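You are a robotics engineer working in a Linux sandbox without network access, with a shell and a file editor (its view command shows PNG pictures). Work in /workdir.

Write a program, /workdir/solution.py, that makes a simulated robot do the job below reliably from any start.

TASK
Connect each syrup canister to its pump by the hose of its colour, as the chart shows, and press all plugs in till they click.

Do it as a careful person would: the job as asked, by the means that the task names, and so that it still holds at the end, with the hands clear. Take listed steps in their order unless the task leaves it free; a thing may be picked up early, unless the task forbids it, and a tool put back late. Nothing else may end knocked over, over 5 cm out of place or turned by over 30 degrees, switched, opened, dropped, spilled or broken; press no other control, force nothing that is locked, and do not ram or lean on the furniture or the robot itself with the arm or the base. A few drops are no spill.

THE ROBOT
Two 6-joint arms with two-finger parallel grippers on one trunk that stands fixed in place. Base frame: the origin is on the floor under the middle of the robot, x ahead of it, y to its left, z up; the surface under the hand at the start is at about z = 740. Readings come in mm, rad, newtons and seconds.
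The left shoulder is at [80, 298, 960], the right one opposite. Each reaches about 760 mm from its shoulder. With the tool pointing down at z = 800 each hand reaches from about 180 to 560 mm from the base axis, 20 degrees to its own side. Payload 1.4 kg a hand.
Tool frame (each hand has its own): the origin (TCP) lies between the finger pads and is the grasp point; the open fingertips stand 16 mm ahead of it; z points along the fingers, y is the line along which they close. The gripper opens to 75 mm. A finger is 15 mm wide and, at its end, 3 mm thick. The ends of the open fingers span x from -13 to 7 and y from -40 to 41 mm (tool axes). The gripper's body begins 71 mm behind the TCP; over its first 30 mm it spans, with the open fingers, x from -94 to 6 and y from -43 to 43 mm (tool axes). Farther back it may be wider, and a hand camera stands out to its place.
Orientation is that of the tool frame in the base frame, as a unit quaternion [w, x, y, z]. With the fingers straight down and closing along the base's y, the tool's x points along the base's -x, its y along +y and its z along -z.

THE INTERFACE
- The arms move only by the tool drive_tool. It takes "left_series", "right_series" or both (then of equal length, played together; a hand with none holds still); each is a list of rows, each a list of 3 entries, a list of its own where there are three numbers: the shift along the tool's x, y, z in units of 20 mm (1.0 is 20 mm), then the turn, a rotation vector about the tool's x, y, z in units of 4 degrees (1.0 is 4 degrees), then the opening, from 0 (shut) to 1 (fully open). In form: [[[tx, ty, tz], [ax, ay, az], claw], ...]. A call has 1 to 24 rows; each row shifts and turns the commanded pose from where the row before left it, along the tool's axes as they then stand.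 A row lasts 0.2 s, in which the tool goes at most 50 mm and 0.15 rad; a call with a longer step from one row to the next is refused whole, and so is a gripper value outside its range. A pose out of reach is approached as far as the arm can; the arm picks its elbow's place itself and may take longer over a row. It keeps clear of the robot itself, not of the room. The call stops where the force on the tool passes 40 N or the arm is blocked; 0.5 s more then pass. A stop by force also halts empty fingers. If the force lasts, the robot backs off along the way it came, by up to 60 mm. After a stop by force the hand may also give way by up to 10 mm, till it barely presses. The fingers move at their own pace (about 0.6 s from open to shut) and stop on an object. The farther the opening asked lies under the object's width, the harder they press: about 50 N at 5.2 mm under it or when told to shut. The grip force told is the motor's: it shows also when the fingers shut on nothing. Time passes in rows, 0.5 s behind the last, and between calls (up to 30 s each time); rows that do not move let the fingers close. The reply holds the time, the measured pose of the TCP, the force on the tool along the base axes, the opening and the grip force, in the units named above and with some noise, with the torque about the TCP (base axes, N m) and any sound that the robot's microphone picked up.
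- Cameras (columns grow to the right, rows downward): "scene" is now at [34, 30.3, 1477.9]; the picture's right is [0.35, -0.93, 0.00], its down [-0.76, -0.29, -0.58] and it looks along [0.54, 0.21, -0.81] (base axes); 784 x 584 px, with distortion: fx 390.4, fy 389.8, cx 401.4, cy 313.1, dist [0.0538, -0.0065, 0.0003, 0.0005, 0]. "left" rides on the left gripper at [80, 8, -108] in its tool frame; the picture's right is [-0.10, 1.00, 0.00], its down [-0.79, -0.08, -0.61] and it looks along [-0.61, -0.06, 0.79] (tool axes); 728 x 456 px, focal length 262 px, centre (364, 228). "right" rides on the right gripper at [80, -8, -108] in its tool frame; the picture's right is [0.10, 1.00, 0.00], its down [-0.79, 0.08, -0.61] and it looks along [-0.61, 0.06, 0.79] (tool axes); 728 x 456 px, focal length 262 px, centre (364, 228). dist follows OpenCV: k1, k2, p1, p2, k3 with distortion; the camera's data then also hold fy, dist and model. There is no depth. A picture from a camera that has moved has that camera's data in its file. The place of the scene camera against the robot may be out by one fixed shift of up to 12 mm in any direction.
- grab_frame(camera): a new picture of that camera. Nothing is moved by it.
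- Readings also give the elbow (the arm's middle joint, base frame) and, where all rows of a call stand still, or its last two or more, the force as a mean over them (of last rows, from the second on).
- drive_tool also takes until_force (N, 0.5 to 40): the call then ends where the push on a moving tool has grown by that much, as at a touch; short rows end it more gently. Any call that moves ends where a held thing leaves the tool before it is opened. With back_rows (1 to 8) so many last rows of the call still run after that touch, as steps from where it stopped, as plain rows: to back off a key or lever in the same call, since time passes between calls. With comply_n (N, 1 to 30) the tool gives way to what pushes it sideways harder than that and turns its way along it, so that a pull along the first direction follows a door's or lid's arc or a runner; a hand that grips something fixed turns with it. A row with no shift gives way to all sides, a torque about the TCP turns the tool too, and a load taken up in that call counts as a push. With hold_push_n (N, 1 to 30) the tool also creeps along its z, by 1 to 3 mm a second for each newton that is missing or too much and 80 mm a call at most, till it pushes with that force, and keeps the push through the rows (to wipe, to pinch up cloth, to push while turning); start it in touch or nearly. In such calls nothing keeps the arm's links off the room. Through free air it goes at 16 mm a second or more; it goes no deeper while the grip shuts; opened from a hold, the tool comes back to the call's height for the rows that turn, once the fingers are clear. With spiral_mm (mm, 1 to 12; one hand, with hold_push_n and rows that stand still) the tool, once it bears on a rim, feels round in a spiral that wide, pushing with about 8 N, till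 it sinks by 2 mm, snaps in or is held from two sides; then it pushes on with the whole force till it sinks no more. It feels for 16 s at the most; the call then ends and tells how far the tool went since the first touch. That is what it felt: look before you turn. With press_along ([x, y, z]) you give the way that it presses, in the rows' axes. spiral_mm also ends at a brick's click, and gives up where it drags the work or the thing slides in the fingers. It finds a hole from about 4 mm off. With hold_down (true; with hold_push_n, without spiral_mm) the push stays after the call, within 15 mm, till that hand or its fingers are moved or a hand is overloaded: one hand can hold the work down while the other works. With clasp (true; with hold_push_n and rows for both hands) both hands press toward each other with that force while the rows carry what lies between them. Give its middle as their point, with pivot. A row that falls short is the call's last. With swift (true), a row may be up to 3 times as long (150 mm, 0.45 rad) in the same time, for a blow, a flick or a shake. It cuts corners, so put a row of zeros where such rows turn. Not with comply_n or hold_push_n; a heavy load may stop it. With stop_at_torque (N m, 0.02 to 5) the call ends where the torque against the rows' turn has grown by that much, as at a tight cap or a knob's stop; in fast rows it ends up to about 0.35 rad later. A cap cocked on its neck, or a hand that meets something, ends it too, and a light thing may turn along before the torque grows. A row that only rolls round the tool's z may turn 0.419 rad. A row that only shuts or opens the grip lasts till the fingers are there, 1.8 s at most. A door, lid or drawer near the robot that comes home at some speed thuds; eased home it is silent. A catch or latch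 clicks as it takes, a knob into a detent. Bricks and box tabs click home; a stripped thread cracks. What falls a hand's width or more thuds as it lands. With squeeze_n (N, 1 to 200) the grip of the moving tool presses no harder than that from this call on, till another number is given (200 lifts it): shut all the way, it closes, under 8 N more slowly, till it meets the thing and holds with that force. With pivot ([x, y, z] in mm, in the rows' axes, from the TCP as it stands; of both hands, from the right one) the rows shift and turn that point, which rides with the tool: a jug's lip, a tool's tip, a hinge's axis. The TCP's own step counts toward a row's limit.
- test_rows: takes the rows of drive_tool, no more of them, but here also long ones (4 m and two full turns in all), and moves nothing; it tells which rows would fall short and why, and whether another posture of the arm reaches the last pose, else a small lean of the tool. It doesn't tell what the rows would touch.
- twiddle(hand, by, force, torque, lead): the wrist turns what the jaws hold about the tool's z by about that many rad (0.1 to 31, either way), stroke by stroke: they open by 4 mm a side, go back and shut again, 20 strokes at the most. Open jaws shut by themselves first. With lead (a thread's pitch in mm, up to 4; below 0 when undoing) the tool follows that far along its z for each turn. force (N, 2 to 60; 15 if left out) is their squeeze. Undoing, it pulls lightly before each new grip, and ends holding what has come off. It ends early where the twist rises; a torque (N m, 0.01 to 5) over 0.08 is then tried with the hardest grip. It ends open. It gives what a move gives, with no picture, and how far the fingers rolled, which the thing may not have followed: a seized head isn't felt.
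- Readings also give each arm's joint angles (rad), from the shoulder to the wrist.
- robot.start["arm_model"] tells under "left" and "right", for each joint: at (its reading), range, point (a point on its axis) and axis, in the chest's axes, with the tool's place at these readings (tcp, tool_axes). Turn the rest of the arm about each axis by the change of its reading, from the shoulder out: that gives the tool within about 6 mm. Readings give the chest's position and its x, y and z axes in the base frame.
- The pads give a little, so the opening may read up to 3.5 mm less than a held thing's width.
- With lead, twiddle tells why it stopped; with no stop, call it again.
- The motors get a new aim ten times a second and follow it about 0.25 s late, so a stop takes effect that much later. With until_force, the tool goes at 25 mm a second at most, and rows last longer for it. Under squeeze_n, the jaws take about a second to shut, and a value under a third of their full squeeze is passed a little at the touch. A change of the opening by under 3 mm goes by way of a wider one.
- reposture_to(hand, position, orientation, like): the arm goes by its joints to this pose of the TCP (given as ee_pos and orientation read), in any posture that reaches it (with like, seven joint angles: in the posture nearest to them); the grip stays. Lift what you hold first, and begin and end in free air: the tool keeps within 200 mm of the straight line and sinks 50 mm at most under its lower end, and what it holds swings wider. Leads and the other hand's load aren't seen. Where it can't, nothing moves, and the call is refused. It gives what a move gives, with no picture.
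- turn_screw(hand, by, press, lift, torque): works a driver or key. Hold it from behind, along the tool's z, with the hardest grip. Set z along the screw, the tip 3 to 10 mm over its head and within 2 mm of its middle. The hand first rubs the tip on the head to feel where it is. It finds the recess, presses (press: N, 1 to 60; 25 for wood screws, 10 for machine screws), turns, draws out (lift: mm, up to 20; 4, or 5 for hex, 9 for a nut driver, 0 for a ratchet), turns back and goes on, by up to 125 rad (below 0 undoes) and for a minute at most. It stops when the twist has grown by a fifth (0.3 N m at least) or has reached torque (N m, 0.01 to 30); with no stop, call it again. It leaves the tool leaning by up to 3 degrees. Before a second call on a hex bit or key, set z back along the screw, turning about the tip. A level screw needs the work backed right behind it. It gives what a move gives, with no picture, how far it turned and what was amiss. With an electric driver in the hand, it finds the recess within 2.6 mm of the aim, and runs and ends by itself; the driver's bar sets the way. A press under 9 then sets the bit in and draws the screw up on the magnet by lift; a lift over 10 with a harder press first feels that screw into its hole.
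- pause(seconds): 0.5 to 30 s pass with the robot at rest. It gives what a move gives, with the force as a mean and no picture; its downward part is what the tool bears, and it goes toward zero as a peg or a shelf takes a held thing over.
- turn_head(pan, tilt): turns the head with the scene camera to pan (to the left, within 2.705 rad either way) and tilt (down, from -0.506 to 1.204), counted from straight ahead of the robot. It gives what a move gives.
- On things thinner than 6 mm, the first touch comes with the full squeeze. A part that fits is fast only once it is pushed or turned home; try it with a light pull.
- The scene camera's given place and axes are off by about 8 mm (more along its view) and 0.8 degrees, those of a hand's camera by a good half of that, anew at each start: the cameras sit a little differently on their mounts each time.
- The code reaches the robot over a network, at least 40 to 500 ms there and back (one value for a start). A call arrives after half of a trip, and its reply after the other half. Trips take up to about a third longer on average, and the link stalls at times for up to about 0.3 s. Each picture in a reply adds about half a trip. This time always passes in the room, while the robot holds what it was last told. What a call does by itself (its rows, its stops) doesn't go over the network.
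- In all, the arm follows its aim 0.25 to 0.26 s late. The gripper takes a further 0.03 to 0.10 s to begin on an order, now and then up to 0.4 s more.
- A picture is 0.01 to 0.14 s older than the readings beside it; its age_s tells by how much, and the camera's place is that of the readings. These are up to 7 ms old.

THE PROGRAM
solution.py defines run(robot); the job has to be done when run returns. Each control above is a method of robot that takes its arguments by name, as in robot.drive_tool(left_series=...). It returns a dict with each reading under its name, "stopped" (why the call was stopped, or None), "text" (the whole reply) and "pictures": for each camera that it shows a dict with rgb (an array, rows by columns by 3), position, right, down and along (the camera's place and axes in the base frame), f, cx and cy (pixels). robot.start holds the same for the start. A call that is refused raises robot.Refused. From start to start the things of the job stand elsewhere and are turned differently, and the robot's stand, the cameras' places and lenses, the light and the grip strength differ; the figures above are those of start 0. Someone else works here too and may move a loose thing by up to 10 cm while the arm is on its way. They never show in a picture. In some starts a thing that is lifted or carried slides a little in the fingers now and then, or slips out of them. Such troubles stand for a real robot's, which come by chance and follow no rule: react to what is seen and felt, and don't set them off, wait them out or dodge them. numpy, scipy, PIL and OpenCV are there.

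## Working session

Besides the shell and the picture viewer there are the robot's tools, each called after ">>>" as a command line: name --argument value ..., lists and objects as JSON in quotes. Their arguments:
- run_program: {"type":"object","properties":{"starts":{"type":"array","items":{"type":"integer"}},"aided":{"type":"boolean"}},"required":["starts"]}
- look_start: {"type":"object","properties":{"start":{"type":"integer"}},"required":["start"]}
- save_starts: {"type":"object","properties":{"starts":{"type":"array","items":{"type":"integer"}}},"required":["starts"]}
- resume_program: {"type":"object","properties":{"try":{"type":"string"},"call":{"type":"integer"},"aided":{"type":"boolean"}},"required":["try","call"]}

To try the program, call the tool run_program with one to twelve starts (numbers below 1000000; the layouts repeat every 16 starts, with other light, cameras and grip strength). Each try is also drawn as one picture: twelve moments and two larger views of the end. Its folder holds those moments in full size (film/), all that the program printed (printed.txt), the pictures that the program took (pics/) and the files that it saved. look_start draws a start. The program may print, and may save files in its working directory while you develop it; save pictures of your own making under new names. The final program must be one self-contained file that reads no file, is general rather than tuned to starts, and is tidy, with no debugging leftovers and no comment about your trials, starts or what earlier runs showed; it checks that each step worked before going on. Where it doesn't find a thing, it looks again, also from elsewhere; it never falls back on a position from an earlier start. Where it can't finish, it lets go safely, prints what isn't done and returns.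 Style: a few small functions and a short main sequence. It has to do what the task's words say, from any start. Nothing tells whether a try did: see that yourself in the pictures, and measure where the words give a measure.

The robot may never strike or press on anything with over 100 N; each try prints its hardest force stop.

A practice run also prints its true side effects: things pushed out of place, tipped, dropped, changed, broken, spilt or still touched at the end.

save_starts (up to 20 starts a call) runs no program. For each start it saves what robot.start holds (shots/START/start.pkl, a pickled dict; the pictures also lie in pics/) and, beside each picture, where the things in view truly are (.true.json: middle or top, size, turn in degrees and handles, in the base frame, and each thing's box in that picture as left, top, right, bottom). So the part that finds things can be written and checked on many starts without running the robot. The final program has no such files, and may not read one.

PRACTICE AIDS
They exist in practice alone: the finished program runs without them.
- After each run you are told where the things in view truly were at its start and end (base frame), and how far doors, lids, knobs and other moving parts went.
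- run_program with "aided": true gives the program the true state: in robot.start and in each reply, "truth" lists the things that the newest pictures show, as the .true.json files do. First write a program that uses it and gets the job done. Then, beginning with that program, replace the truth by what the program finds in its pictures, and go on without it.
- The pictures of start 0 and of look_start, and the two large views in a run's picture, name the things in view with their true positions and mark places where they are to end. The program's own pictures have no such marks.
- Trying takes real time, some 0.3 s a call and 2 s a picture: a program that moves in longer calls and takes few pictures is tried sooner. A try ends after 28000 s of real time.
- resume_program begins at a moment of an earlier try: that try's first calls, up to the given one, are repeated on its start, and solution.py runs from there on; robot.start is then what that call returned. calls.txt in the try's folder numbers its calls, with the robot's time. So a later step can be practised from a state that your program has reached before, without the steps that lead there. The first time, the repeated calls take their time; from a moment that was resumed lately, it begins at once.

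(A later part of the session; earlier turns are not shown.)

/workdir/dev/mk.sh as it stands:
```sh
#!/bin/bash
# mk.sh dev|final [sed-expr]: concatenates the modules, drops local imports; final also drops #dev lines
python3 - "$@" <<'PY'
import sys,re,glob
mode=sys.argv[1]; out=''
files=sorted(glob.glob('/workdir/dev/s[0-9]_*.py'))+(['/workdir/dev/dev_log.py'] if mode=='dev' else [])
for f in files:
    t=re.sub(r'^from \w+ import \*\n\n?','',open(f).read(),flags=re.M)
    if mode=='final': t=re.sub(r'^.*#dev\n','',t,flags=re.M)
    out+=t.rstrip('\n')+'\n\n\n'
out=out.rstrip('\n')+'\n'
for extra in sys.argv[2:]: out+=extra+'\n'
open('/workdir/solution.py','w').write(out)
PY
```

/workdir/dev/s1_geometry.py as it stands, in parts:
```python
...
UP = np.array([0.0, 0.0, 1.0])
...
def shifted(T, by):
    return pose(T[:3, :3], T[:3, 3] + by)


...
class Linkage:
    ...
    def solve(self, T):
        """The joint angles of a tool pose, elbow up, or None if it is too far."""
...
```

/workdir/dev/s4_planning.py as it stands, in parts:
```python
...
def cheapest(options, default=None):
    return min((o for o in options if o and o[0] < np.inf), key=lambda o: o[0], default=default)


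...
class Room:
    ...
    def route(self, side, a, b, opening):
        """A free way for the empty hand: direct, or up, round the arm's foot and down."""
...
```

```bash
cd /workdir; cat dev/s5_arm.py dev/s6_job.py dev/dev_log.py
```

```text
from s4_planning import *

# ---------------------------------------------------------------- moving an arm

class Arm:
    """One arm. Postures are true joint angles; aims and readings are those that its motors know."""

    STIFFNESS = np.array([80, 80, 80, 10, 10, 10.0])

    def __init__(self, robot, side, room):
        self.robot, self.side, self.room = robot, side, room
        self.linkage, self.calibration = room.linkage[side], room.calibration
        self.play, self.snapped, self.claw = 0.0, False, 75.0
        self.note(robot.start)
        self.aim = self.reading

    def note(self, reply):
        self.reply, self.opening = reply, reply[self.side + "_opening"]
        R = Rotation.from_quat(np.roll(reply[self.side + "_orientation"], -1)).as_matrix()
        self.reading = self.linkage.solve(pose(R, reply[self.side + "_ee_pos"]))
        self.snapped |= any(line.startswith("heard") and "snap" in line for line in reply["text"].splitlines())

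    def error(self, q):
        return self.calibration.joint_error(self.side, q, self.play)

    @property
    def q(self):
        """The true posture; the links bend under the load that the soft joints show."""
        load = self.STIFFNESS * (self.reading - self.aim)
        return self.reading + self.error(self.reading) + self.calibration.x[Calibration.SAG[self.side]] * load

    @property
    def tool(self):
        return self.linkage.tool(self.q)

    def solve(self, tool):
        q = self.linkage.solve(tool)
        if self.linkage.margin(q) < -0.05:
            raise Trouble(f"the {self.side} arm cannot reach that pose")
        return q

    def drive(self, aims, pace=40.0):
        """Leads the motors through aims, with rows of at most pace mm."""
        aims = np.array([self.aim, *aims])
        steps = np.array([gap(self.linkage.tool(a), self.linkage.tool(b)) + (abs(a - b).max(),) for a, b in zip(aims, aims[1:])])
        effort = np.cumsum(np.r_[0, (steps / [pace, 0.125, 0.18]).max(1) + 1e-6])
        ticks = np.linspace(0, effort[-1], int(effort[-1]) + 2)
        aims = np.column_stack([np.interp(ticks, effort, column) for column in aims.T])
        for first in range(0, len(aims) - 1, 24):
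            self.send(aims[first:first + 25])

    def send(self, aims):
        poses = [self.linkage.tool(q) for q in aims]
        moves = [invert(A) @ B for A, B in zip(poses, poses[1:])]
        rows = [[list(D[:3, 3] / 20), list(np.degrees(turn_vector(D[:3, :3])) / 4), self.claw / 75] for D in moves]
        self.note(self.robot.drive_tool(**{self.side + "_series": rows}))
        swing = [d for d in aims[-1, 0] - aims[:, 0] if abs(d) > 0.004]
        self.aim, self.play = aims[-1], -np.radians(0.1) * np.sign(swing[-1]) if swing else self.play
        if self.reply["stopped"]:
            self.give_up(f"the {self.side} arm was stopped: {self.reply['stopped']}")

    def give_up(self, reason):
        """Makes the pose that the arm has got to its commanded one, and reports the trouble."""
        self.aim, reply = self.reading, self.reply
        try:
            self.note(self.robot.reposture_to(hand=self.side, position=reply[self.side + "_ee_pos"],
                                              orientation=reply[self.side + "_orientation"], like=reply[self.side + "_joint angles"]))
        except self.robot.Refused:
            pass
        raise Trouble(reason)

    def follow(self, path, pace=40.0):
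        """Moves through postures in free air."""
        if path is None:
            raise Trouble(f"the {self.side} arm finds no free way")
        self.drive([q - self.error(q) for q in path], pace)
        miss, twist = gap(self.tool, self.linkage.tool(path[-1]))
        if miss > 22 or twist > 0.15:
            self.give_up(f"the {self.side} arm fell {miss:.0f} mm short")

    def travel(self, q, claw):
        self.claw = claw
        self.follow(self.room.route(self.side, self.q, q, min(claw, 50)))

    def shift(self, *steps, pace=15.0):
        """Moves the hand by one shift after the other, turning it only where the wrist's range demands that."""
        path, key = [self.q], self.linkage.key(self.q)
        for step in steps:
            for part in np.linspace(0, 1, int(np.linalg.norm(step) / 20) + 2)[1:]:
                q = self.linkage.reach(path[-1], key + np.r_[part * step, 0, 0, 0])
                path += [q] if self.linkage.margin(q) > 0 else []
            key[:3] += step
        self.follow(path, pace)

    def settle(self, q, point):
        """Works against the joints' friction till a point of the tool is where it would be in the posture q."""
        for _ in range(4):
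            if np.linalg.norm(self.linkage.jacobian(q, point) @ (q - self.q)) > 0.9:
                self.drive([self.aim + np.clip(q - self.q, -0.03, 0.03)])

    def give(self, q, point, force):
        """How far the soft joints yield when a point of the tool presses with this force."""
        return self.linkage.jacobian(q, point).T @ force / 1000 / self.STIFFNESS

    def grip(self, claw):
        self.claw = claw
        self.drive([self.aim])

    def look(self):
        shot = Shot(self.side, self.robot.grab_frame(camera=self.side)["pictures"][self.side], self.play)
        self.calibration.place(shot)
        return shot

    def park(self):
        """Takes the hand aside, out of the scene camera's view."""
        out = 1 if self.side == "left" else -1
        q = self.solve(frame(-UP, [0, -out, 0], [110, 560 * out, 1010]))
        if abs(q - self.q).max() > 0.1:
            self.travel(q, self.claw)
from s5_arm import *

# ---------------------------------------------------------------- the steps of the job

PIN_LENGTH = PIN_TIP - GRIP_FRONT
PROBES = [(0, 0), (3.5, 0), (-3.5, 0), (7, 0), (-7, 0), (1.8, 3), (-1.8, -3), (1.8, -3), (-1.8, 3),
          (5.3, 3), (-5.3, -3), (5.3, -3), (-5.3, 3), (10.5, 0), (-10.5, 0)]


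def calibration_views(arm):
    """Roomy postures in which the hand's camera sees the doser's marks, with what these would tell."""
    calibration, random, views = arm.calibration, np.random.default_rng(0), []
    lens = Shot(arm.side, arm.robot.start["pictures"][arm.side])
    for _ in range(4000):
        bearing, pitch, roll = random.uniform([-1.3, -1.1, -1.2], [1.3, 0.5, 1.2])
        R = turn(bearing * UP) @ turn([0, pitch, 0]) @ turn(roll * np.cos(pitch) ** 2 * UP) @ np.diag([-1, 1, -1])
        tool = pose(R, calibration.doser[:3, 3] + random.uniform([-170, -300, 50], [100, 300, 230]))
        q = arm.linkage.solve(tool)
        if arm.linkage.margin(q) < 0.15:
            continue
        T = tool @ calibration.mount[arm.side]
        marks = calibration.facing(T)
        pixels = lens.project(apply(calibration.doser, MARKS[marks]), T)
        across, down = abs(pixels[:, 0] - lens.centre[0]), pixels[:, 1] - lens.centre[1]
        marks = marks[lens.inside(pixels, 20) & ((down < -40) | (across > 210) | ((across < 50) & (down < 70)))]
        if len(marks) >= 6 and arm.room.strain(arm.side, q, 75, 50) == 0:
            J = lens.sensitivity(apply(calibration.doser, MARKS[marks]), T).reshape(-1, 6)
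            known = np.linalg.inv(calibration.SHAKE + np.linalg.inv(J.T @ J / calibration.PIXEL ** 2 + 1e-3 * np.eye(6)))
            G = calibration.camera(arm.side, T)[1]
            views.append((q, len(marks) >= 10 and {0, 5} <= set(marks % 6), G, known))
        if len(views) == 120:
            break
    return views


def calibrate(arm):
    """Looks at the doser from the postures that tell most about the arm's errors."""
    calibration, views, shots, learnt = arm.calibration, calibration_views(arm), [], 0

    def worth(view):
        q, whole, G, known = view
        gain = np.linalg.slogdet(np.eye(6) + known @ G @ calibration.covariance @ G.T)[1]
        return gain - 0.3 * abs(q - arm.q).max() + 100 * (whole and not learnt)

    while learnt < 7 and len(shots) < 14 and views:
        q = views.pop(int(np.argmax([worth(view) for view in views])))[0]
        try:
            arm.travel(q, 75)
        except Trouble as trouble:
            log('calibrate', trouble)  #dev
            continue
        shots.append(arm.look())
        learnt += calibration.learn(shots[-1])
        log('view', arm.side, q, len(shots[-1].marks))  #dev
    if learnt < 4:
        raise Trouble(f"the {arm.side} hand's camera does not find the doser")
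    calibration.learn_fingertips(arm.side, shots)


def hover_tool(hold_):
    return shifted(hold_.place @ invert(hold_.held), HOVER * UP)


def look_for_hoses(arm):
    shot = arm.look()
    sort_colours(shot, arm.calibration.doser, arm.room.outline)
    return shot


def side_view(arm, plan):
    """A roomy posture from which the hand's camera sees the plug well aside of how it will see it from the hover."""
    room, centre, hover, options = arm.room, plan.plug.centre, hover_tool(plan.grasp), []
    mount, arches, upright = arm.calibration.mount[arm.side], room.arches(), frame(-UP, arm.linkage.base - plan.plug.centre, 0)
    usual = unit(np.cross(plan.plug.pin, (hover @ mount)[:3, 3] - centre))
    turns = [hover] + [upright @ pose(turn([0, pitch, 0]) @ turn(roll * UP), 0) for pitch in (-0.4, 0, 0.4) for roll in (-1, 0, 1)]
    for T, aside, ahead, depth in itertools.product(turns, (-120, 0, 120), (-25, -90), (175, 230)):
        tool = pose(T[:3, :3], centre - T[:3, :3] @ apply(mount, [aside, ahead, depth]))
        eye, q = (tool @ mount)[:3, 3], arm.linkage.solve(tool)
        parallax = np.linalg.norm(np.cross(usual, unit(np.cross(plan.plug.pin, eye - centre))))
        if parallax > 0.4 and abs(unit(eye - centre) @ plan.plug.pin) < 0.75 and arm.linkage.margin(q) > 0.1:
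            sight = apply(invert(arm.calibration.doser), np.linspace(eye, centre, 30))
            hidden = box_gaps(sight, np.array([HOUSING, CANISTERS])).min() < 6
            cost = 5 * hidden + np.linalg.norm(eye - centre) / 80 - 2 * min(parallax, 0.65) + abs(q - plan.grasp.q).max() / 2
            options.append((cost + room.strain(arm.side, q, 40, 35, arches), q))
    return cheapest(options, (0, arm.solve(shifted(hover, 30 * UP))))[1]


def plug_near(room, shot, colour, expected):
    """The likeliest plug within 150 mm of a place, or None."""
    options = [(np.linalg.norm(p.centre - expected) - 150 * p.quality, p) for p in loose_plugs(room, shot, colour, expected)
               if np.linalg.norm(p.centre - expected) < 150]
    return cheapest(options, (0, None))[1]


def fit_to_both(shots, colour, plugs, table):
    """The plug that fits two pictures best, given how it looks in each."""
    guesses = [p for p in plugs if p] + ([triangulate(shots, plugs)] if all(plugs) else [])
    fits = [fit_plug(shots, colour, guess, table) for guess in guesses if -10 < guess.centre[2] - table < 200]
    return max(fits, key=lambda p: p.quality, default=Plug(None, None, 0))


def examine(arm, planner, plan, scene):
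    """Looks at the plug from aside and from above; gives the plan for it as it truly lies, with the hand over it."""
    room, colour, table, expected = arm.room, planner.colour, arm.calibration.table, plan.plug.centre
    arm.travel(side_view(arm, plan), plan.grasp.opening + 12)
    aside = look_for_hoses(arm)
    first = plug_near(room, aside, colour, expected)
    plug = fit_to_both([scene, aside], colour, [plan.plug, first], table)
    log('side view', first, plug, shot=aside, plug=plug)  #dev
    plug = plug if plug.quality > 0.6 else first
    for hovered in range(4):
        if plug is None or plug.quality < 0.45:
            planner.corrections.append((expected, None))
            raise Trouble(f"no {colour} plug lies where one was expected")
        room.loose_ends[colour] = plug.centre
        plan = planner.revised(plan, plug)
        log('revised', plan)  #dev
        if plan is None:
            break
        miss, twist = gap(hover_tool(plan.grasp), arm.tool)
        if hovered and miss < 15 and twist < 0.3:
            return plan
        arm.travel(arm.solve(hover_tool(plan.grasp)), plan.grasp.opening + 12)
        above = look_for_hoses(arm)
        plug = fit_plug([aside, above], colour, plug, table)
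        if plug.quality < 0.72:
            other = fit_to_both([aside, above], colour, [first, plug_near(room, above, colour, plan.plug.centre)], table)
            plug = max(plug, other, key=lambda p: p.quality)
        log('top view', plug, shot=above, plug=plug)  #dev
    planner.corrections.append((expected, plug))
    raise Trouble(f"the {arm.side} hand cannot take the {colour} plug as it lies")


def loose_plugs(room, shot, colour, near=None):
    """The plugs of a colour that a picture shows lying on the table."""
    plugs = find_plugs(shot, colour, room.calibration.table, near)
    inside = [box_gaps(apply(invert(room.calibration.doser), [p.centre]), np.array([HOUSING, CANISTERS, RACK]))[0] for p in plugs]
    return [p for p, distance in zip(plugs, inside) if distance > 1]


def check_grip(arm):
    if not HELD_OPENING - 2 < arm.opening < HELD_OPENING + 2.5:
        raise Trouble(f"the {arm.side} hand does not hold a plug: its opening is {arm.opening:.1f} mm")


def pick_up(arm, grasp):
    tool, middle = grasp.place @ invert(grasp.held), grasp.held[:3, 3]
    near, low = (arm.solve(shifted(tool, height * UP)) for height in (9, -1.5))
    arm.claw = grasp.opening
    arm.follow([arm.solve(shifted(tool, 30 * UP)), near], 15)
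    arm.settle(near, middle)
    arm.drive([arm.aim + low - near], 6)
    log('down', (arm.tool @ grasp.held)[:3, 3] - grasp.place[:3, 3])  #dev
    arm.grip(0)
    log('shut', arm.opening, (arm.tool @ grasp.held)[:3, 3] - grasp.place[:3, 3])  #dev
    check_grip(arm)
    arm.shift(HOVER * UP)
    check_grip(arm)


def lay_down(arm, goal):
    arm.follow([arm.solve(shifted(goal.place @ invert(goal.held), height * UP)) for height in (25, 1)], 12)
    arm.grip(28)
    arm.shift(HOVER * UP)


class Insertion:
    """Feels for a socket with the pin of the held plug, and presses the plug home."""

    def __init__(self, arm, socket, goal):
        shot = arm.look()
        arm.calibration.learn(shot)
        self.arm, self.held = arm, goal.held
        self.place = invert(shot.correction) @ pose(goal.place[:3, :3], arm.room.socket(socket) + GRIP_FRONT * UP)
        self.tip = apply(self.held, PIN_TIP * UP)
        log('hover', shot.marks, self.place[:3, 3] - goal.place[:3, 3], shot=shot, held=self.held, tool=arm.tool)  #dev

    def posture(self, ahead, aside, depth):
        """The posture with the pin's tip so far off the socket's middle and below its rim."""
        return self.arm.solve(self.place @ pose(np.eye(3), [ahead, aside, depth - PIN_LENGTH]) @ invert(self.held))

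    def where(self):
        return apply(invert(self.place) @ self.arm.tool, self.tip) - GRIP_FRONT * UP

    def press(self, q, force):
        """Presses down; a push ahead relieves the wrist, which would otherwise yield too far."""
        push = self.place[:3, :3] @ [max(0, force - 9), 0, force]
        self.arm.drive([q - self.arm.error(q) + self.arm.give(q, self.tip, push)], 15)
        log('press', force, self.where(), self.arm.reply[self.arm.side + '_ft_force'], self.arm.snapped)  #dev

    def find(self):
        for probe in PROBES:
            over = self.posture(*probe, -6)
            self.arm.follow([self.posture(*self.where()[:2], -9), over], 15)
            self.arm.settle(over, self.tip)
            log('probe', probe, self.where())  #dev
            self.press(self.posture(*probe, 10), 7)
            check_grip(self.arm)
            if self.where()[2] > 4.5 or self.arm.snapped:
                return
        raise Trouble("the pin does not find the socket")

    def press_home(self):
        q = self.posture(*self.where()[:2], PIN_LENGTH + 3)
        for force in (9, 11, 13, 16, 19, 22):
            if not self.arm.snapped:
                self.press(q, force)
        self.arm.drive([self.arm.reading], 25)
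        if not self.arm.snapped:
            raise Trouble("the plug does not click")

    def carry_out(self):
        self.arm.snapped = False
        self.find()
        self.press_home()
        self.arm.grip(26)
        self.arm.shift(-22 * self.place[:3, 0] + 8 * UP, 60 * UP)


class Job:
    def __init__(self, robot):
        self.robot, self.calibration = robot, Calibration(robot.start)
        self.room = Room(self.calibration)
        self.arms = {side: Arm(robot, side, self.room) for side in SIDES}

    def scene(self):
        """A scene picture with both hands out of the way."""
        for arm in self.arms.values():
            arm.park()
        shot = Shot("scene", self.robot.grab_frame(camera="scene")["pictures"]["scene"])
        self.calibration.place(shot)
        return shot

    def get_bearings(self):
        """Finds the doser and the table, and calibrates both arms."""
        for arm in self.arms.values():
            arm.shift(max(0, 1010 - arm.tool[2, 3]) * UP, pace=40)
        shot = self.scene()
        self.calibration.begin(find_doser(shot))
        self.calibration.learn(shot)
        for arm in self.arms.values():
            calibrate(arm)
            arm.park()
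        self.calibration.place(shot)
        self.room.outline = find_table(shot, self.calibration.doser)
        log('calibrated', self.calibration.x[:4], cal=self.calibration.x.copy(), outline=self.room.outline)  #dev

    def survey(self):
        """A scene picture, from which the places of the hoses are noted."""
        shot = self.scene()
        sort_colours(shot, self.calibration.doser, self.room.outline)
        for colour, cover in shot.colours.items():
            self.room.hoses[colour] = shot.on_plane(np.argwhere(cover > 0.5)[:, ::-1], self.calibration.table + 3)
        log('survey', shot=shot)  #dev
        return shot

    def choose(self, planner, shot):
        """The best plan for any loose plug of the planner's colour."""
        options = []
        for plug in loose_plugs(self.room, shot, planner.colour):
            plug = next((p for at, p in planner.corrections[::-1] if np.linalg.norm(at - plug.centre) < 15), plug)
            plan = plug and planner.best(plug)
            log('candidate', plug, plan)  #dev
            if plan:
                options.append((plan.cost + self.room.clutter(plug, planner.colour) + 30 * max(0, 0.8 - plug.quality), plan))
        if not options:
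            raise Trouble(f"no {planner.colour} plug is seen within reach")
        return cheapest(options)[1]

    def connect(self, colour, socket, onward):
        """Brings a plug of this colour into a socket; its other one is meant for the socket onward."""
        corrections = []
        for _ in range(4):
            try:
                shot = self.survey()
                planner = Planner(self.room, colour, socket)
                planner.corrections = corrections
                plan = self.choose(planner, shot)
                arm = self.arms[plan.side]
                self.room.loose_ends[colour] = plan.plug.centre
                plan = examine(arm, planner, plan, shot)
                corrections.clear()
                self.room.loose_ends.clear()
                pick_up(arm, plan.grasp)
                if DEV_LOOK: log('lifted', shot=arm.look(), held=plan.grasp.held, tool=arm.tool)  #dev
                arm.follow(planner.carry(plan, arm.q, arm.solve(hover_tool(plan.goal)), Planner(self.room, colour, onward)), 28)
                check_grip(arm)
                if not plan.seats:
                    lay_down(arm, plan.goal)
                    continue
                Insertion(arm, socket, plan.goal).carry_out()
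                self.room.seated[socket] = colour
                self.calibration.covered.append(socket)
                log('SEATED', colour, socket)  #dev
                return True
            except Trouble as trouble:
                print(trouble)
                for arm in self.arms.values():
                    if arm.claw == 0:
                        arm.grip(30)
                        arm.shift(60 * UP)
        return False


def run(robot):
    robot = Spy(robot)  #dev
    job = Job(robot)
    job.get_bearings()
    for colour, pump, lid in [('green', 4, 8), ('red', 1, 9), ('orange', 0, 7), ('blue', 5, 10), ('yellow', 2, 6), ('purple', 3, 11)][:DEV_HOSES]:
        robot.colour = colour  #dev
        job.connect(colour, pump, lid) and job.connect(colour, lid, pump)
    job.survey()
import pickle, time
np.set_printoptions(precision=2, suppress=True, linewidth=220)
DEV_HOSES, DEV_LOOK = 2, True
SPY, NOTES = [], []
def fmt(a):
    if isinstance(a, Plug): return 'Plug(%s yaw %.0f dip %.0f q %.2f)' % (a.centre.round(1), np.degrees(np.arctan2(a.pin[1], a.pin[0])), -np.degrees(np.arcsin(a.pin[2])), a.quality)
    if isinstance(a, Plan):
        d = a.goal.place[:3, 0 if a.seats else 2]
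        return 'Plan(%s %s a%.0f cost %.1f g %.1f open %.0f roll %.0f s %.1f goal %s dir %.0f)' % ('direct' if a.seats else 'STAGE', a.side, np.degrees(a.angle), a.cost, a.grasp.cost, a.grasp.opening, np.degrees(np.arcsin(a.grasp.place[2, 1])), a.goal.cost, a.goal.place[:2, 3].round(), np.degrees(np.arctan2(d[1], d[0])))
    if isinstance(a, list): return '[' + ', '.join(map(fmt, a)) + ']'
    return str(a)
def log(*args, shot=None, **keep):
    spy = SPY[-1] if SPY else None
    print('%5.0f c%d p%d' % ((spy.clock, spy.calls, spy.pic) if spy else (0, 0, 0)), *map(fmt, args))
    if spy and (shot is not None or keep):
        if shot is not None: keep.update(T=shot.T, read=shot.read, camera=shot.camera, play=shot.play)
        if 'plug' in keep: keep['plug'] = tuple(keep['plug'])
        NOTES.append(dict(keep, tag=args[0], pic=spy.pic, colour=spy.colour, truth=spy.truth)); pickle.dump(NOTES, open('notes.pkl', 'wb'))
class Spy:
    def __init__(self, robot):
        self.robot, self.start, self.Refused = robot, robot.start, robot.Refused
        self.clock = self.calls = self.pic = 0; self.colour = ''; self.truth = None; SPY.append(self)
    def __getattr__(self, name):
        def call(**kw):
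            r = getattr(self.robot, name)(**kw); self.calls += 1; self.clock = r.get('clock', self.clock)
            odd = [l for l in r['text'].split('\n') if l and not l.startswith(('left_', 'right_', 'chest', 'head pan', 'clock', 'left joints', 'right joints'))]
            if name == 'grab_frame':
                self.pic = self.calls; self.truth = r.get('truth')
                t = [(t['centre'], t['yaw'], t['tilt']) for t in self.truth or [] if t['name'] == self.colour + ' hose plug']
                if t: print('          truth', kw['camera'], t)
                odd = [l for l in odd if 'heard' in l]
            if odd or r.get('stopped'): print('          !!', name, r.get('stopped'), odd)
            return r
        return call
```

```bash
cd /workdir/dev; cat t_job.py; python3 - <<'E'
import re
p='/workdir/dev/s6_job.py'; t=open(p).read()
t=t.replace("""    return cheapest(options, (0, arm.solve(shifted(hover, 30 * UP))))[1]
""","""    for cost, q in sorted(options, key=lambda o: o[0])[:8]:
        if cost < np.inf and room.route(arm.side, arm.q, q, 40) and room.route(arm.side, q, arm.solve(hover), 40):
            return q
    return arm.solve(hover)
""")
open(p,'w').write(t)
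E
```

```text
from t_plan import *
from s6_job import *
import s6_job
exec(open('dev_log.py').read())
class Mock:
    def __init__(s,start): s.start=start
for st in map(int,sys.argv[1:]):
    c,sc,room=world(st); start=pickle.load(open(f'../shots/{st}/start.pkl','rb'))
    arms={s:Arm(Mock(start),s,room) for s in SIDES}
    park={s:arms[s].solve(frame(-UP,[0,-o,0],[110,560*o,1010])) for s,o in zip(SIDES,(1,-1))}
    for s in SIDES:
        t=time.time(); v=calibration_views(arms[s]); print(st,s,len(v),sum(x[1] for x in v),'%.1fs'%(time.time()-t),end=' ')
        t=time.time(); print(sum(room.route(s,a[0],b[0],50) is None for a,b in zip(v[:10],v[1:])),room.route(s,arms[s].q,park[s],50) is None,'%.2fs'%((time.time()-t)/11))
    for col,pump,lid in JOB:
        pl=Planner(room,col,pump); ps=[p for p in loose_plugs(room,sc,col) if p.pin[0]<0]
        plan=ps and pl.best(ps[0])
        if plan:
            arm=arms[plan.side]; t=time.time(); sv=side_view(arm,plan); a=arm.solve(hover_tool(plan.grasp)); b=arm.solve(hover_tool(plan.goal))
            r=[room.route(plan.side,park[plan.side],sv,40),room.route(plan.side,sv,a,40),room.route(plan.side,b,park[plan.side],30)]
            on=Planner(room,col,lid); L=sorted(pl.landings(plan,on),key=lambda o:o[0]); path=pl.carry(plan,a,b,on)
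            print('  ',col,fmt(plan),[x and len(x) for x in r],path and (len(path),int(max(arm.linkage.tool(q)[2,3] for q in path))),[(round(float(x),1),*map(int,(y-plan.goal.place[:3,3])[:2])) for x,y,w in L[:2]],'%.1fs'%(time.time()-t),end=' ')
            room.seated[pump]=col; room.hoses[col]=room.hoses[col][:0]
            if plan.seats and L:
                pl=Planner(room,col,lid); out=unit((L[0][1]-plan.goal.place[:3,3])*[1,1,0]); plan=pl.best(Plug(L[0][1],unit(out-UP),1))
                if plan:
                    arm=arms[plan.side]; path=pl.carry(plan,arm.solve(hover_tool(plan.grasp)),arm.solve(hover_tool(plan.goal)),None); print('B',plan.side,plan.seats,round(plan.cost,1),path and len(path),end='')
                else: print('B none',end='')
            print()
        room.seated[pump]=room.seated[lid]=col
```

```bash
cd /workdir/dev; time python3 t_job.py 9 12 2>&1 | tail -20; ./mk.sh dev; python3 -c "import ast;ast.parse(open('/workdir/solution.py').read())"
```

```text
9 left 120 34 0.6s 0 False 0.08s
9 right 120 61 0.6s 0 False 0.07s
   green Plan(direct right a55 cost 2.1 g 2.1 open 26 roll -13 s 0.0 goal [342.  96.] dir 0) [19, 15, 31] (19, 1033) [(0.3, -113, -190), (8.3, -116, 189)] 1.1s B right True 0.2 16
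   red Plan(direct left a55 cost 0.6 g 0.4 open 22 roll 0 s 0.2 goal [341. 264.] dir 30) [13, 13, 18] (24, 1032) [(4.3, -116, 189), (6.1, -130, 149)] 0.8s B left True 1.1 16
   orange Plan(direct right a60 cost 1.0 g 0.1 open 22 roll 0 s 0.4 goal [341. 320.] dir 30) [12, 4, 42] (32, 1032) [(2.7, -113, -190), (9.9, -116, 189)] 1.0s B left True 0.6 17
   blue Plan(direct left a55 cost 5.7 g 5.7 open 34 roll 13 s 0.0 goal [342.  40.] dir 0) [13, 9, 28] (23, 1033) [(0.5, -116, 189), (8.5, -113, -190)] 0.9s B left True 0.4 16
   yellow Plan(direct left a55 cost 0.5 g 0.4 open 22 roll 0 s 0.1 goal [341. 208.] dir 15) [12, 7, 22] (22, 1032) [(0.7, -116, 189), (8.7, -113, -190)] 0.9s B left True 0.4 13
   purple Plan(direct right a55 cost 0.4 g 0.3 open 22 roll -0 s 0.0 goal [341. 152.] dir 0) [14, 5, 36] (23, 1032) [(0.7, -113, -190), (5.9, -116, 189)] 1.4s B right True 0.6 13
12 left 120 32 0.4s 0 False 0.11s
12 right 120 63 0.7s 0 False 0.07s
   green Plan(STAGE right a-90 cost 5.4 g 0.0 open 22 roll 0 s 0.0 goal [265.  16.] dir 158) [33, 11, 22] (23, 1030) [(0.0, 213, -86), (2.0, 148, -60)] 0.9s 
   red Plan(direct left a55 cost 1.7 g 1.6 open 26 roll -13 s 0.1 goal [398. 311.] dir -15) [12, 10, 17] (24, 1034) [(5.1, -116, 189), (5.9, -131, 149)] 1.2s B left True 1.1 16
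   orange Plan(STAGE right a75 cost 8.0 g 2.2 open 22 roll -25 s 0.0 goal [240.  16.] dir -112) [17, 6, 22] (22, 1035) [(0.0, 86, 213), (2.0, 60, 148)] 1.5s 
   blue Plan(direct left a55 cost 1.6 g 1.6 open 30 roll 0 s 0.0 goal [399.  87.] dir 0) [7, 4, 27] (24, 1033) [(0.2, -116, 189), (0.7, -131, 149)] 1.0s B left True 0.2 15
   yellow Plan(direct left a55 cost 0.5 g 0.5 open 22 roll 0 s 0.0 goal [398. 255.] dir 15) [13, 12, 16] (23, 1033) [(0.4, -131, 149), (0.4, -116, 189)] 1.1s B left True 0.4 14
   purple Plan(direct left a55 cost 0.3 g 0.3 open 22 roll 0 s 0.0 goal [398. 199.] dir 0) [33, 9, 22] (21, 1033) [(0.4, -113, -190), (0.9, -128, -150)] 1.1s B right True 0.4 13
real	0m32.305s
user	0m32.835s
sys	0m0.167s
```

>>> run_program --starts '[8,3,5]' --aided true

```text
start 8: the program ran to its end; ended at 344 s after 232 calls; force stops 0; side effects: none; picture: runs/012_start8/film.png
truly, at the start (base frame, mm): yellow hose middle [425.0, 362.0, 743.0]; yellow hose plug middle [280.0, 338.0, 746.0], turned -96.0 degrees; yellow hose plug middle [563.0, 308.0, 746.0], turned -96.0 degrees; orange hose middle [393.0, -410.0, 743.0]; orange hose plug middle [245.0, -412.0, 746.0], turned -74.0 degrees; orange hose plug middle [519.0, -334.0, 746.0], turned -74.0 degrees; green hose middle [525.0, -246.0, 745.0]; green hose plug middle [395.0, -179.0, 747.0], turned -101.0 degrees; green hose plug middle [671.0, -233.0, 746.0], turned -101.0 degrees; red hose middle [450.0, 472.0, 743.0]; red hose plug middle [304.0, 447.0, 746.0], turned -96.0 degrees; red hose plug middle [588.0, 419.0, 746.0], turned -96.0 degrees; blue hose middle [358.0, 263.0, 743.0]; blue hose plug middle [224.0, 202.0, 746.0], turned -81.0 degrees; blue hose plug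 middle [505.0, 248.0, 746.0], turned -81.0 degrees; purple hose middle [401.0, -185.0, 743.0]
truly, at the end (base frame, mm): yellow hose middle [425.0, 362.0, 743.0]; yellow hose plug middle [279.0, 340.0, 746.0], turned -97.0 degrees; yellow hose plug middle [563.0, 308.0, 746.0], turned -96.0 degrees; orange hose middle [393.0, -410.0, 743.0]; orange hose plug middle [245.0, -412.0, 746.0], turned -74.0 degrees; orange hose plug middle [519.0, -334.0, 746.0], turned -74.0 degrees; green hose middle [478.0, -29.0, 894.0]; green hose plug middle [405.0, -64.0, 808.0], turned -67.0 degrees; green hose plug middle [495.0, 48.0, 873.0], turned 21.0 degrees; red hose middle [479.0, 57.0, 898.0]; red hose plug middle [405.0, 104.0, 808.0], turned -68.0 degrees; red hose plug middle [495.0, -8.0, 873.0], turned 174.0 degrees; blue hose middle [358.0, 263.0, 743.0]; blue hose plug middle [224.0, 202.0, 746.0], turned -81.0 degrees; blue hose plug middle [505.0, 248.0, 746.0], turned -81.0 degrees; purple hose middle [401.0, -185.0, 743.0]
.0, 853.0], -67.0, 2), ([304.0, 323.0, 758.0], 131.0, 35)]
  270 c180 p180 hover [3 2 1 0] [ 0.11 -0.35  0.21]
  271 c181 p180 probe (0, 0) [ 0.05  0.24 -6.74]
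  273 c182 p180 press 7 [ 0.82 -1.53  1.04] [-6.8, 3.7, 14.4] False
  276 c185 p180 probe (3.5, 0) [ 3.05 -0.46 -5.47]
  278 c186 p180 press 7 [ 2.9  -0.05  8.57] [1.7, -2.2, 6.7] False
          !! drive_tool None ['heard: snap']
  279 c187 p180 press 9 [ 2.85 -0.26 13.65] [-3.3, -0.8, 11.9] True
  283 c190 p180 SEATED red 1
          truth scene [([405.0, 104.0, 808.0], -68.0, 2), ([307.0, 324.0, 756.0], 167.0, 43)]
  287 c192 p192 survey
  287 c192 p192 candidate Plug([311.2 329.1 742.8] yaw 177 dip 1 q 0.86) Plan(direct left a55 cost 1.5 g 0.4 open 22 roll 0 s 1.1 goal [498.  -5.] dir -15)
          truth left [([405.0, 104.0, 808.0], -68.0, 2), ([307.0, 324.0, 756.0], 167.0, 43)]
  292 c194 p194 side view Plug([308.7 323.2 752.2] yaw 154 dip 43 q 0.86) Plug([308.4 323.5 752.4] yaw 154 dip 44 q 0.87)
  292 c194 p194 revised Plan(direct left a55 cost 1.1 g 0.0 open 22 roll -0 s 1.1 goal [498.  -5.] dir -15)
          truth left [([405.0, 104.0, 808.0], -68.0, 2), ([307.0, 324.0, 756.0], 167.0, 43)]
  295 c196 p196 top view Plug([308.7 324.2 753.2] yaw 156 dip 47 q 0.87)
  295 c196 p196 revised Plan(direct left a55 cost 1.1 g 0.0 open 22 roll 0 s 1.1 goal [498.  -5.] dir -15)
  299 c199 p196 down [-0.22 -0.73 -0.69]
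  300 c200 p196 shut 12.8 [-0.35 -0.5  -1.  ]
          truth left [([405.0, 104.0, 808.0], -68.0, 2), ([304.0, 322.0, 799.0], 168.0, 45)]
  302 c202 p202 lifted
          truth left [([405.0, 104.0, 808.0], -68.0, 2), ([494.0, -3.0, 921.0], 174.0, 2)]
  306 c204 p204 hover [11 10  9] [-0.15 -0.56 -0.01]
  310 c208 p204 probe (0, 0) [ 0.22  0.23 -5.55]
  312 c209 p204 press 7 [-0.77 -1.65  0.74] [-2.5, 0.7, 11.5] False
  315 c212 p204 probe (3.5, 0) [ 3.58 -0.05 -6.34]
  317 c213 p204 press 7 [ 1.85 -1.15  1.12] [-0.2, 0.0, 8.5] False
  323 c218 p204 probe (-3.5, 0) [-3.08  0.27 -6.97]
  324 c219 p204 press 7 [-4.81 -1.82  0.94] [-2.7, 2.1, 10.8] False
  330 c224 p204 probe (7, 0) [ 6.05 -0.45 -3.95]
  332 c225 p204 press 7 [ 3.08 -0.4   8.62] [-1.5, 0.8, 9.0] False
  333 c226 p204 press 9 [ 3.09 -0.51 10.39] [-0.4, -0.4, 9.2] False
          !! drive_tool None ['heard: snap']
  334 c227 p204 press 11 [ 3.36 -0.8  13.78] [-2.7, 0.8, 11.0] True
  338 c230 p204 SEATED red 9
          truth scene [([405.0, 104.0, 808.0], -68.0, 2), ([495.0, -8.0, 873.0], 174.0, 1)]
  343 c232 p232 survey

start 3: the program ran to its end; ended at 203 s after 115 calls; force stops 0; side effects: none; picture: runs/012_start3/film.png
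truly, at the start (base frame, mm): yellow hose middle [431.0, 612.0, 743.0]; yellow hose plug middle [291.0, 569.0, 746.0], turned -88.0 degrees; yellow hose plug middle [575.0, 578.0, 746.0], turned -88.0 degrees; orange hose middle [384.0, -161.0, 744.0]; orange hose plug middle [248.0, -105.0, 746.0], turned -97.0 degrees; orange hose plug middle [528.0, -136.0, 748.0], turned -94.0 degrees; green hose middle [355.0, 29.0, 743.0]; green hose plug middle [235.0, 116.0, 746.0], turned -110.0 degrees; green hose plug middle [502.0, 16.0, 746.0], turned -110.0 degrees; red hose middle [447.0, 695.0, 743.0]; red hose plug middle [299.0, 686.0, 746.0], turned -102.0 degrees; red hose plug middle [578.0, 628.0, 746.0], turned -102.0 degrees; blue hose middle [377.0, 481.0, 743.0]; blue hose plug middle [248.0, 409.0, 746.0], turned -76.0 degrees; blue hose plug middle [525.0, 478.0, 746.0], turned -76.0 degrees; purple hose middle [437.0, -127.0, 745.0]
truly, at the end (base frame, mm): yellow hose middle [431.0, 612.0, 743.0]; yellow hose plug middle [291.0, 569.0, 746.0], turned -88.0 degrees; yellow hose plug middle [575.0, 578.0, 746.0], turned -88.0 degrees; orange hose middle [384.0, -161.0, 744.0]; orange hose plug middle [248.0, -105.0, 746.0], turned -97.0 degrees; orange hose plug middle [528.0, -136.0, 748.0], turned -94.0 degrees; green hose middle [477.0, 221.0, 898.0]; green hose plug middle [405.0, 186.0, 808.0], turned -68.0 degrees; green hose plug middle [495.0, 298.0, 873.0], turned 24.0 degrees; red hose middle [417.0, 283.0, 854.0]; red hose plug middle [405.0, 354.0, 808.0], turned -83.0 degrees; red hose plug middle [341.0, 211.0, 776.0], turned 152.0 degrees; blue hose middle [377.0, 481.0, 743.0]; blue hose plug middle [248.0, 409.0, 746.0], turned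 -76.0 degrees; blue hose plug middle [525.0, 477.0, 746.0], turned -76.0 degrees; purple hose middle [436.0, -128.0, 745.0]
ey
  160 c87 p87 candidate Plug([563.6 631.4 744.5] yaw -12 dip -0 q 0.89) Plan(direct left a55 cost 2.9 g 2.9 open 30 roll 13 s 0.0 goal [396. 358.] dir -15)
  160 c87 p87 candidate Plug([289.9 690.  744.5] yaw 166 dip 0 q 0.86) Plan(direct left a55 cost 0.9 g 0.8 open 26 roll 0 s 0.0 goal [396. 358.] dir -15)
          truth left [([299.0, 686.0, 746.0], -102.0, 90), ([578.0, 628.0, 746.0], -102.0, 90)]
  163 c89 p89 side view Plug([290.9 691.9 744.6] yaw 167 dip -0 q 0.91) Plug([290.8 691.9 744.5] yaw 166 dip 0 q 0.88)
  163 c89 p89 revised Plan(direct left a55 cost 0.9 g 0.9 open 26 roll 0 s 0.0 goal [396. 358.] dir -15)
          truth left [([299.0, 686.0, 746.0], -102.0, 90), ([578.0, 628.0, 746.0], -102.0, 90)]
  167 c91 p91 top view Plug([289.9 690.1 745.2] yaw 168 dip 0 q 0.88)
  167 c91 p91 revised Plan(direct left a55 cost 1.0 g 0.9 open 22 roll -13 s 0.0 goal [396. 358.] dir -15)
          truth left [([299.0, 686.0, 746.0], -102.0, 90), ([578.0, 628.0, 746.0], -102.0, 90)]
  169 c93 p93 top view Plug([289.9 690.1 745.2] yaw 168 dip 1 q 0.89)
  169 c93 p93 revised Plan(direct left a55 cost 0.8 g 0.8 open 26 roll -0 s 0.0 goal [396. 358.] dir -15)
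  174 c97 p93 down [0.87 0.62 0.74]
  175 c98 p93 shut 11.9 [0.69 1.94 0.81]
          truth left [([297.0, 689.0, 789.0], -114.0, 93), ([579.0, 628.0, 747.0], -98.0, 89)]
  177 c100 p100 lifted
          truth left [([405.0, 353.0, 849.0], -84.0, 4), ([345.0, 213.0, 771.0], 165.0, 35)]
  186 c103 p103 hover [15  3  2  1  0] [0.08 0.05 0.15]
  188 c104 p103 probe (0, 0) [ 0.76 -0.08 -5.95]
  189 c105 p103 press 7 [ 1.96 -0.32  6.31] [-4.4, -0.4, 12.4] False
          !! drive_tool None ['heard: snap']
  190 c106 p103 press 9 [ 1.78 -0.29 11.21] [-10.6, -1.8, 17.6] True
  195 c109 p103 SEATED red 1
          truth scene [([405.0, 354.0, 808.0], -83.0, 2), ([341.0, 211.0, 776.0], 152.0, 47)]
  199 c111 p111 survey
no red plug is seen within reach
          truth scene [([405.0, 354.0, 808.0], -83.0, 2), ([341.0, 211.0, 776.0], 152.0, 47)]
  199 c112 p112 survey
no red plug is seen within reach
          truth scene [([405.0, 354.0, 808.0], -83.0, 2), ([341.0, 211.0, 776.0], 152.0, 47)]
  199 c113 p113 survey
no red plug is seen within reach
          truth scene [([405.0, 354.0, 808.0], -83.0, 2), ([341.0, 211.0, 776.0], 152.0, 47)]
  199 c114 p114 survey
no red plug is seen within reach
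          truth scene [([405.0, 354.0, 808.0], -83.0, 2), ([341.0, 211.0, 776.0], 152.0, 47)]
  199 c115 p115 survey

start 5: the program crashed; ended at 301 s after 206 calls; force stops 0; side effects: none; picture: runs/012_start5/film.png
truly, at the start (base frame, mm): yellow hose middle [318.0, 426.0, 743.0]; yellow hose plug middle [176.0, 386.0, 746.0], turned -90.0 degrees; yellow hose plug middle [462.0, 389.0, 746.0], turned -90.0 degrees; orange hose middle [405.0, -350.0, 743.0]; orange hose plug middle [261.0, -316.0, 746.0], turned -88.0 degrees; orange hose plug middle [545.0, -305.0, 746.0], turned -88.0 degrees; green hose middle [454.0, -214.0, 743.0]; green hose plug middle [306.0, -211.0, 746.0], turned -76.0 degrees; green hose plug middle [582.0, -141.0, 746.0], turned -76.0 degrees; red hose middle [395.0, 495.0, 743.0]; red hose plug middle [250.0, 465.0, 746.0], turned -93.0 degrees; red hose plug middle [535.0, 447.0, 746.0], turned -93.0 degrees; blue hose middle [336.0, 377.0, 743.0]; blue hose plug middle [198.0, 325.0, 746.0], turned -85.0 degrees; blue hose plug middle [482.0, 352.0, 746.0], turned -85.0 degrees; purple hose middle [379.0, -224.0, 750.0]
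truly, at the end (base frame, mm): yellow hose middle [319.0, 427.0, 743.0]; yellow hose plug middle [178.0, 388.0, 746.0], turned -90.0 degrees; yellow hose plug middle [462.0, 388.0, 746.0], turned -89.0 degrees; orange hose middle [405.0, -350.0, 743.0]; orange hose plug middle [261.0, -316.0, 746.0], turned -88.0 degrees; orange hose plug middle [545.0, -305.0, 746.0], turned -88.0 degrees; green hose middle [411.0, -203.0, 743.0]; green hose plug middle [257.0, -236.0, 746.0], turned -52.0 degrees; green hose plug middle [557.0, -146.0, 746.0], turned -94.0 degrees; red hose middle [398.0, 232.0, 794.0]; red hose plug middle [407.0, 369.0, 753.0], turned 88.0 degrees; red hose plug middle [311.0, 121.0, 810.0], turned -126.0 degrees; blue hose middle [337.0, 380.0, 743.0]; blue hose plug middle [200.0, 327.0, 746.0], turned -82.0 degrees; blue hose plug middle [482.0, 352.0, 746.0], turned -85.0 degrees; purple hose middle [376.0, -223.0, 747.0]
e (1.8, -3) [ 1.7  -3.59 -6.36]
  259 c165 p127 press 7 [ 0.58 -6.62 -1.43] [-2.5, -1.0, 7.5] False
  264 c170 p127 probe (-1.8, 3) [-2.46  2.99 -4.57]
  265 c171 p127 press 7 [-3.69  2.17 -1.48] [-3.5, 1.4, 8.8] False
  269 c175 p127 probe (5.3, 3) [ 5.16  3.35 -5.42]
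  270 c176 p127 press 7 [ 4.14  2.57 -0.86] [-1.4, 0.1, 6.8] False
  274 c180 p127 probe (-5.3, -3) [-5.56 -3.14 -5.67]
  275 c181 p127 press 7 [-7.01 -4.49 -1.21] [-4.2, 1.7, 9.0] False
  280 c186 p127 probe (5.3, -3) [ 6.2  -4.3  -5.99]
  281 c187 p127 press 7 [ 6.22 -5.57 -1.01] [-5.4, 2.7, 9.6] False
  285 c191 p127 probe (-5.3, 3) [-5.77  2.4  -6.16]
  286 c192 p127 press 7 [-6.4   1.21 -1.08] [-3.1, 1.3, 8.8] False
  291 c197 p127 probe (10.5, 0) [10.21 -0.48 -5.64]
  292 c198 p127 press 7 [ 9.72 -1.69 -1.12] [-5.5, 2.8, 10.2] False
  296 c202 p127 probe (-10.5, 0) [-10.62   0.35  -6.27]
          !! drive_tool None ["left hand out of reach, approached as far as the arm can: row 2 (row 2: the arm would meet the robot's body; short by 7.0 mm and 0.017 rad)"]
  297 c203 p127 press 7 [-11.71  -0.3   -1.97] [-3.3, -3.6, 5.0] False
the pin does not find the socket
Traceback (most recent call last):
  File "solution.py", line 1318, in connect
    Insertion(arm, socket, plan.goal).carry_out()
    ~~~~~~~~~~~~~~~~~~~~~~~~~~~~~~~~~~~~~~~~~~~^^
  File "solution.py", line 1241, in carry_out
    self.find()
    ~~~~~~~~~^^
  File "solution.py", line 1228, in find
    raise Trouble("the pin does not find the socket")
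<run_path>.Trouble: the pin does not find the socket

During handling of the above exception, another exception occurred:

Traceback (most recent call last):
  File "solution.py", line 1338, in run
    job.connect(colour, pump, lid) and job.connect(colour, lid, pump)
    ~~~~~~~~~~~^^^^^^^^^^^^^^^^^^^
  File "solution.py", line 1328, in connect
    arm.shift(60 * UP)
    ~~~~~~~~~^^^^^^^^^
  File "solution.py", line 998, in shift
    self.follow(path, pace)
    ~~~~~~~~~~~^^^^^^^^^^^^
  File "solution.py", line 984, in follow
    self.give_up(f"the {self.side} arm fell {miss:.0f} mm short")
    ~~~~~~~~~~~~^^^^^^^^^^^^^^^^^^^^^^^^^^^^^^^^^^^^^^^^^^^^^^^^^
  File "solution.py", line 975, in give_up
    raise Trouble(reason)
<run_path>.Trouble: the left arm fell 23 mm short
```

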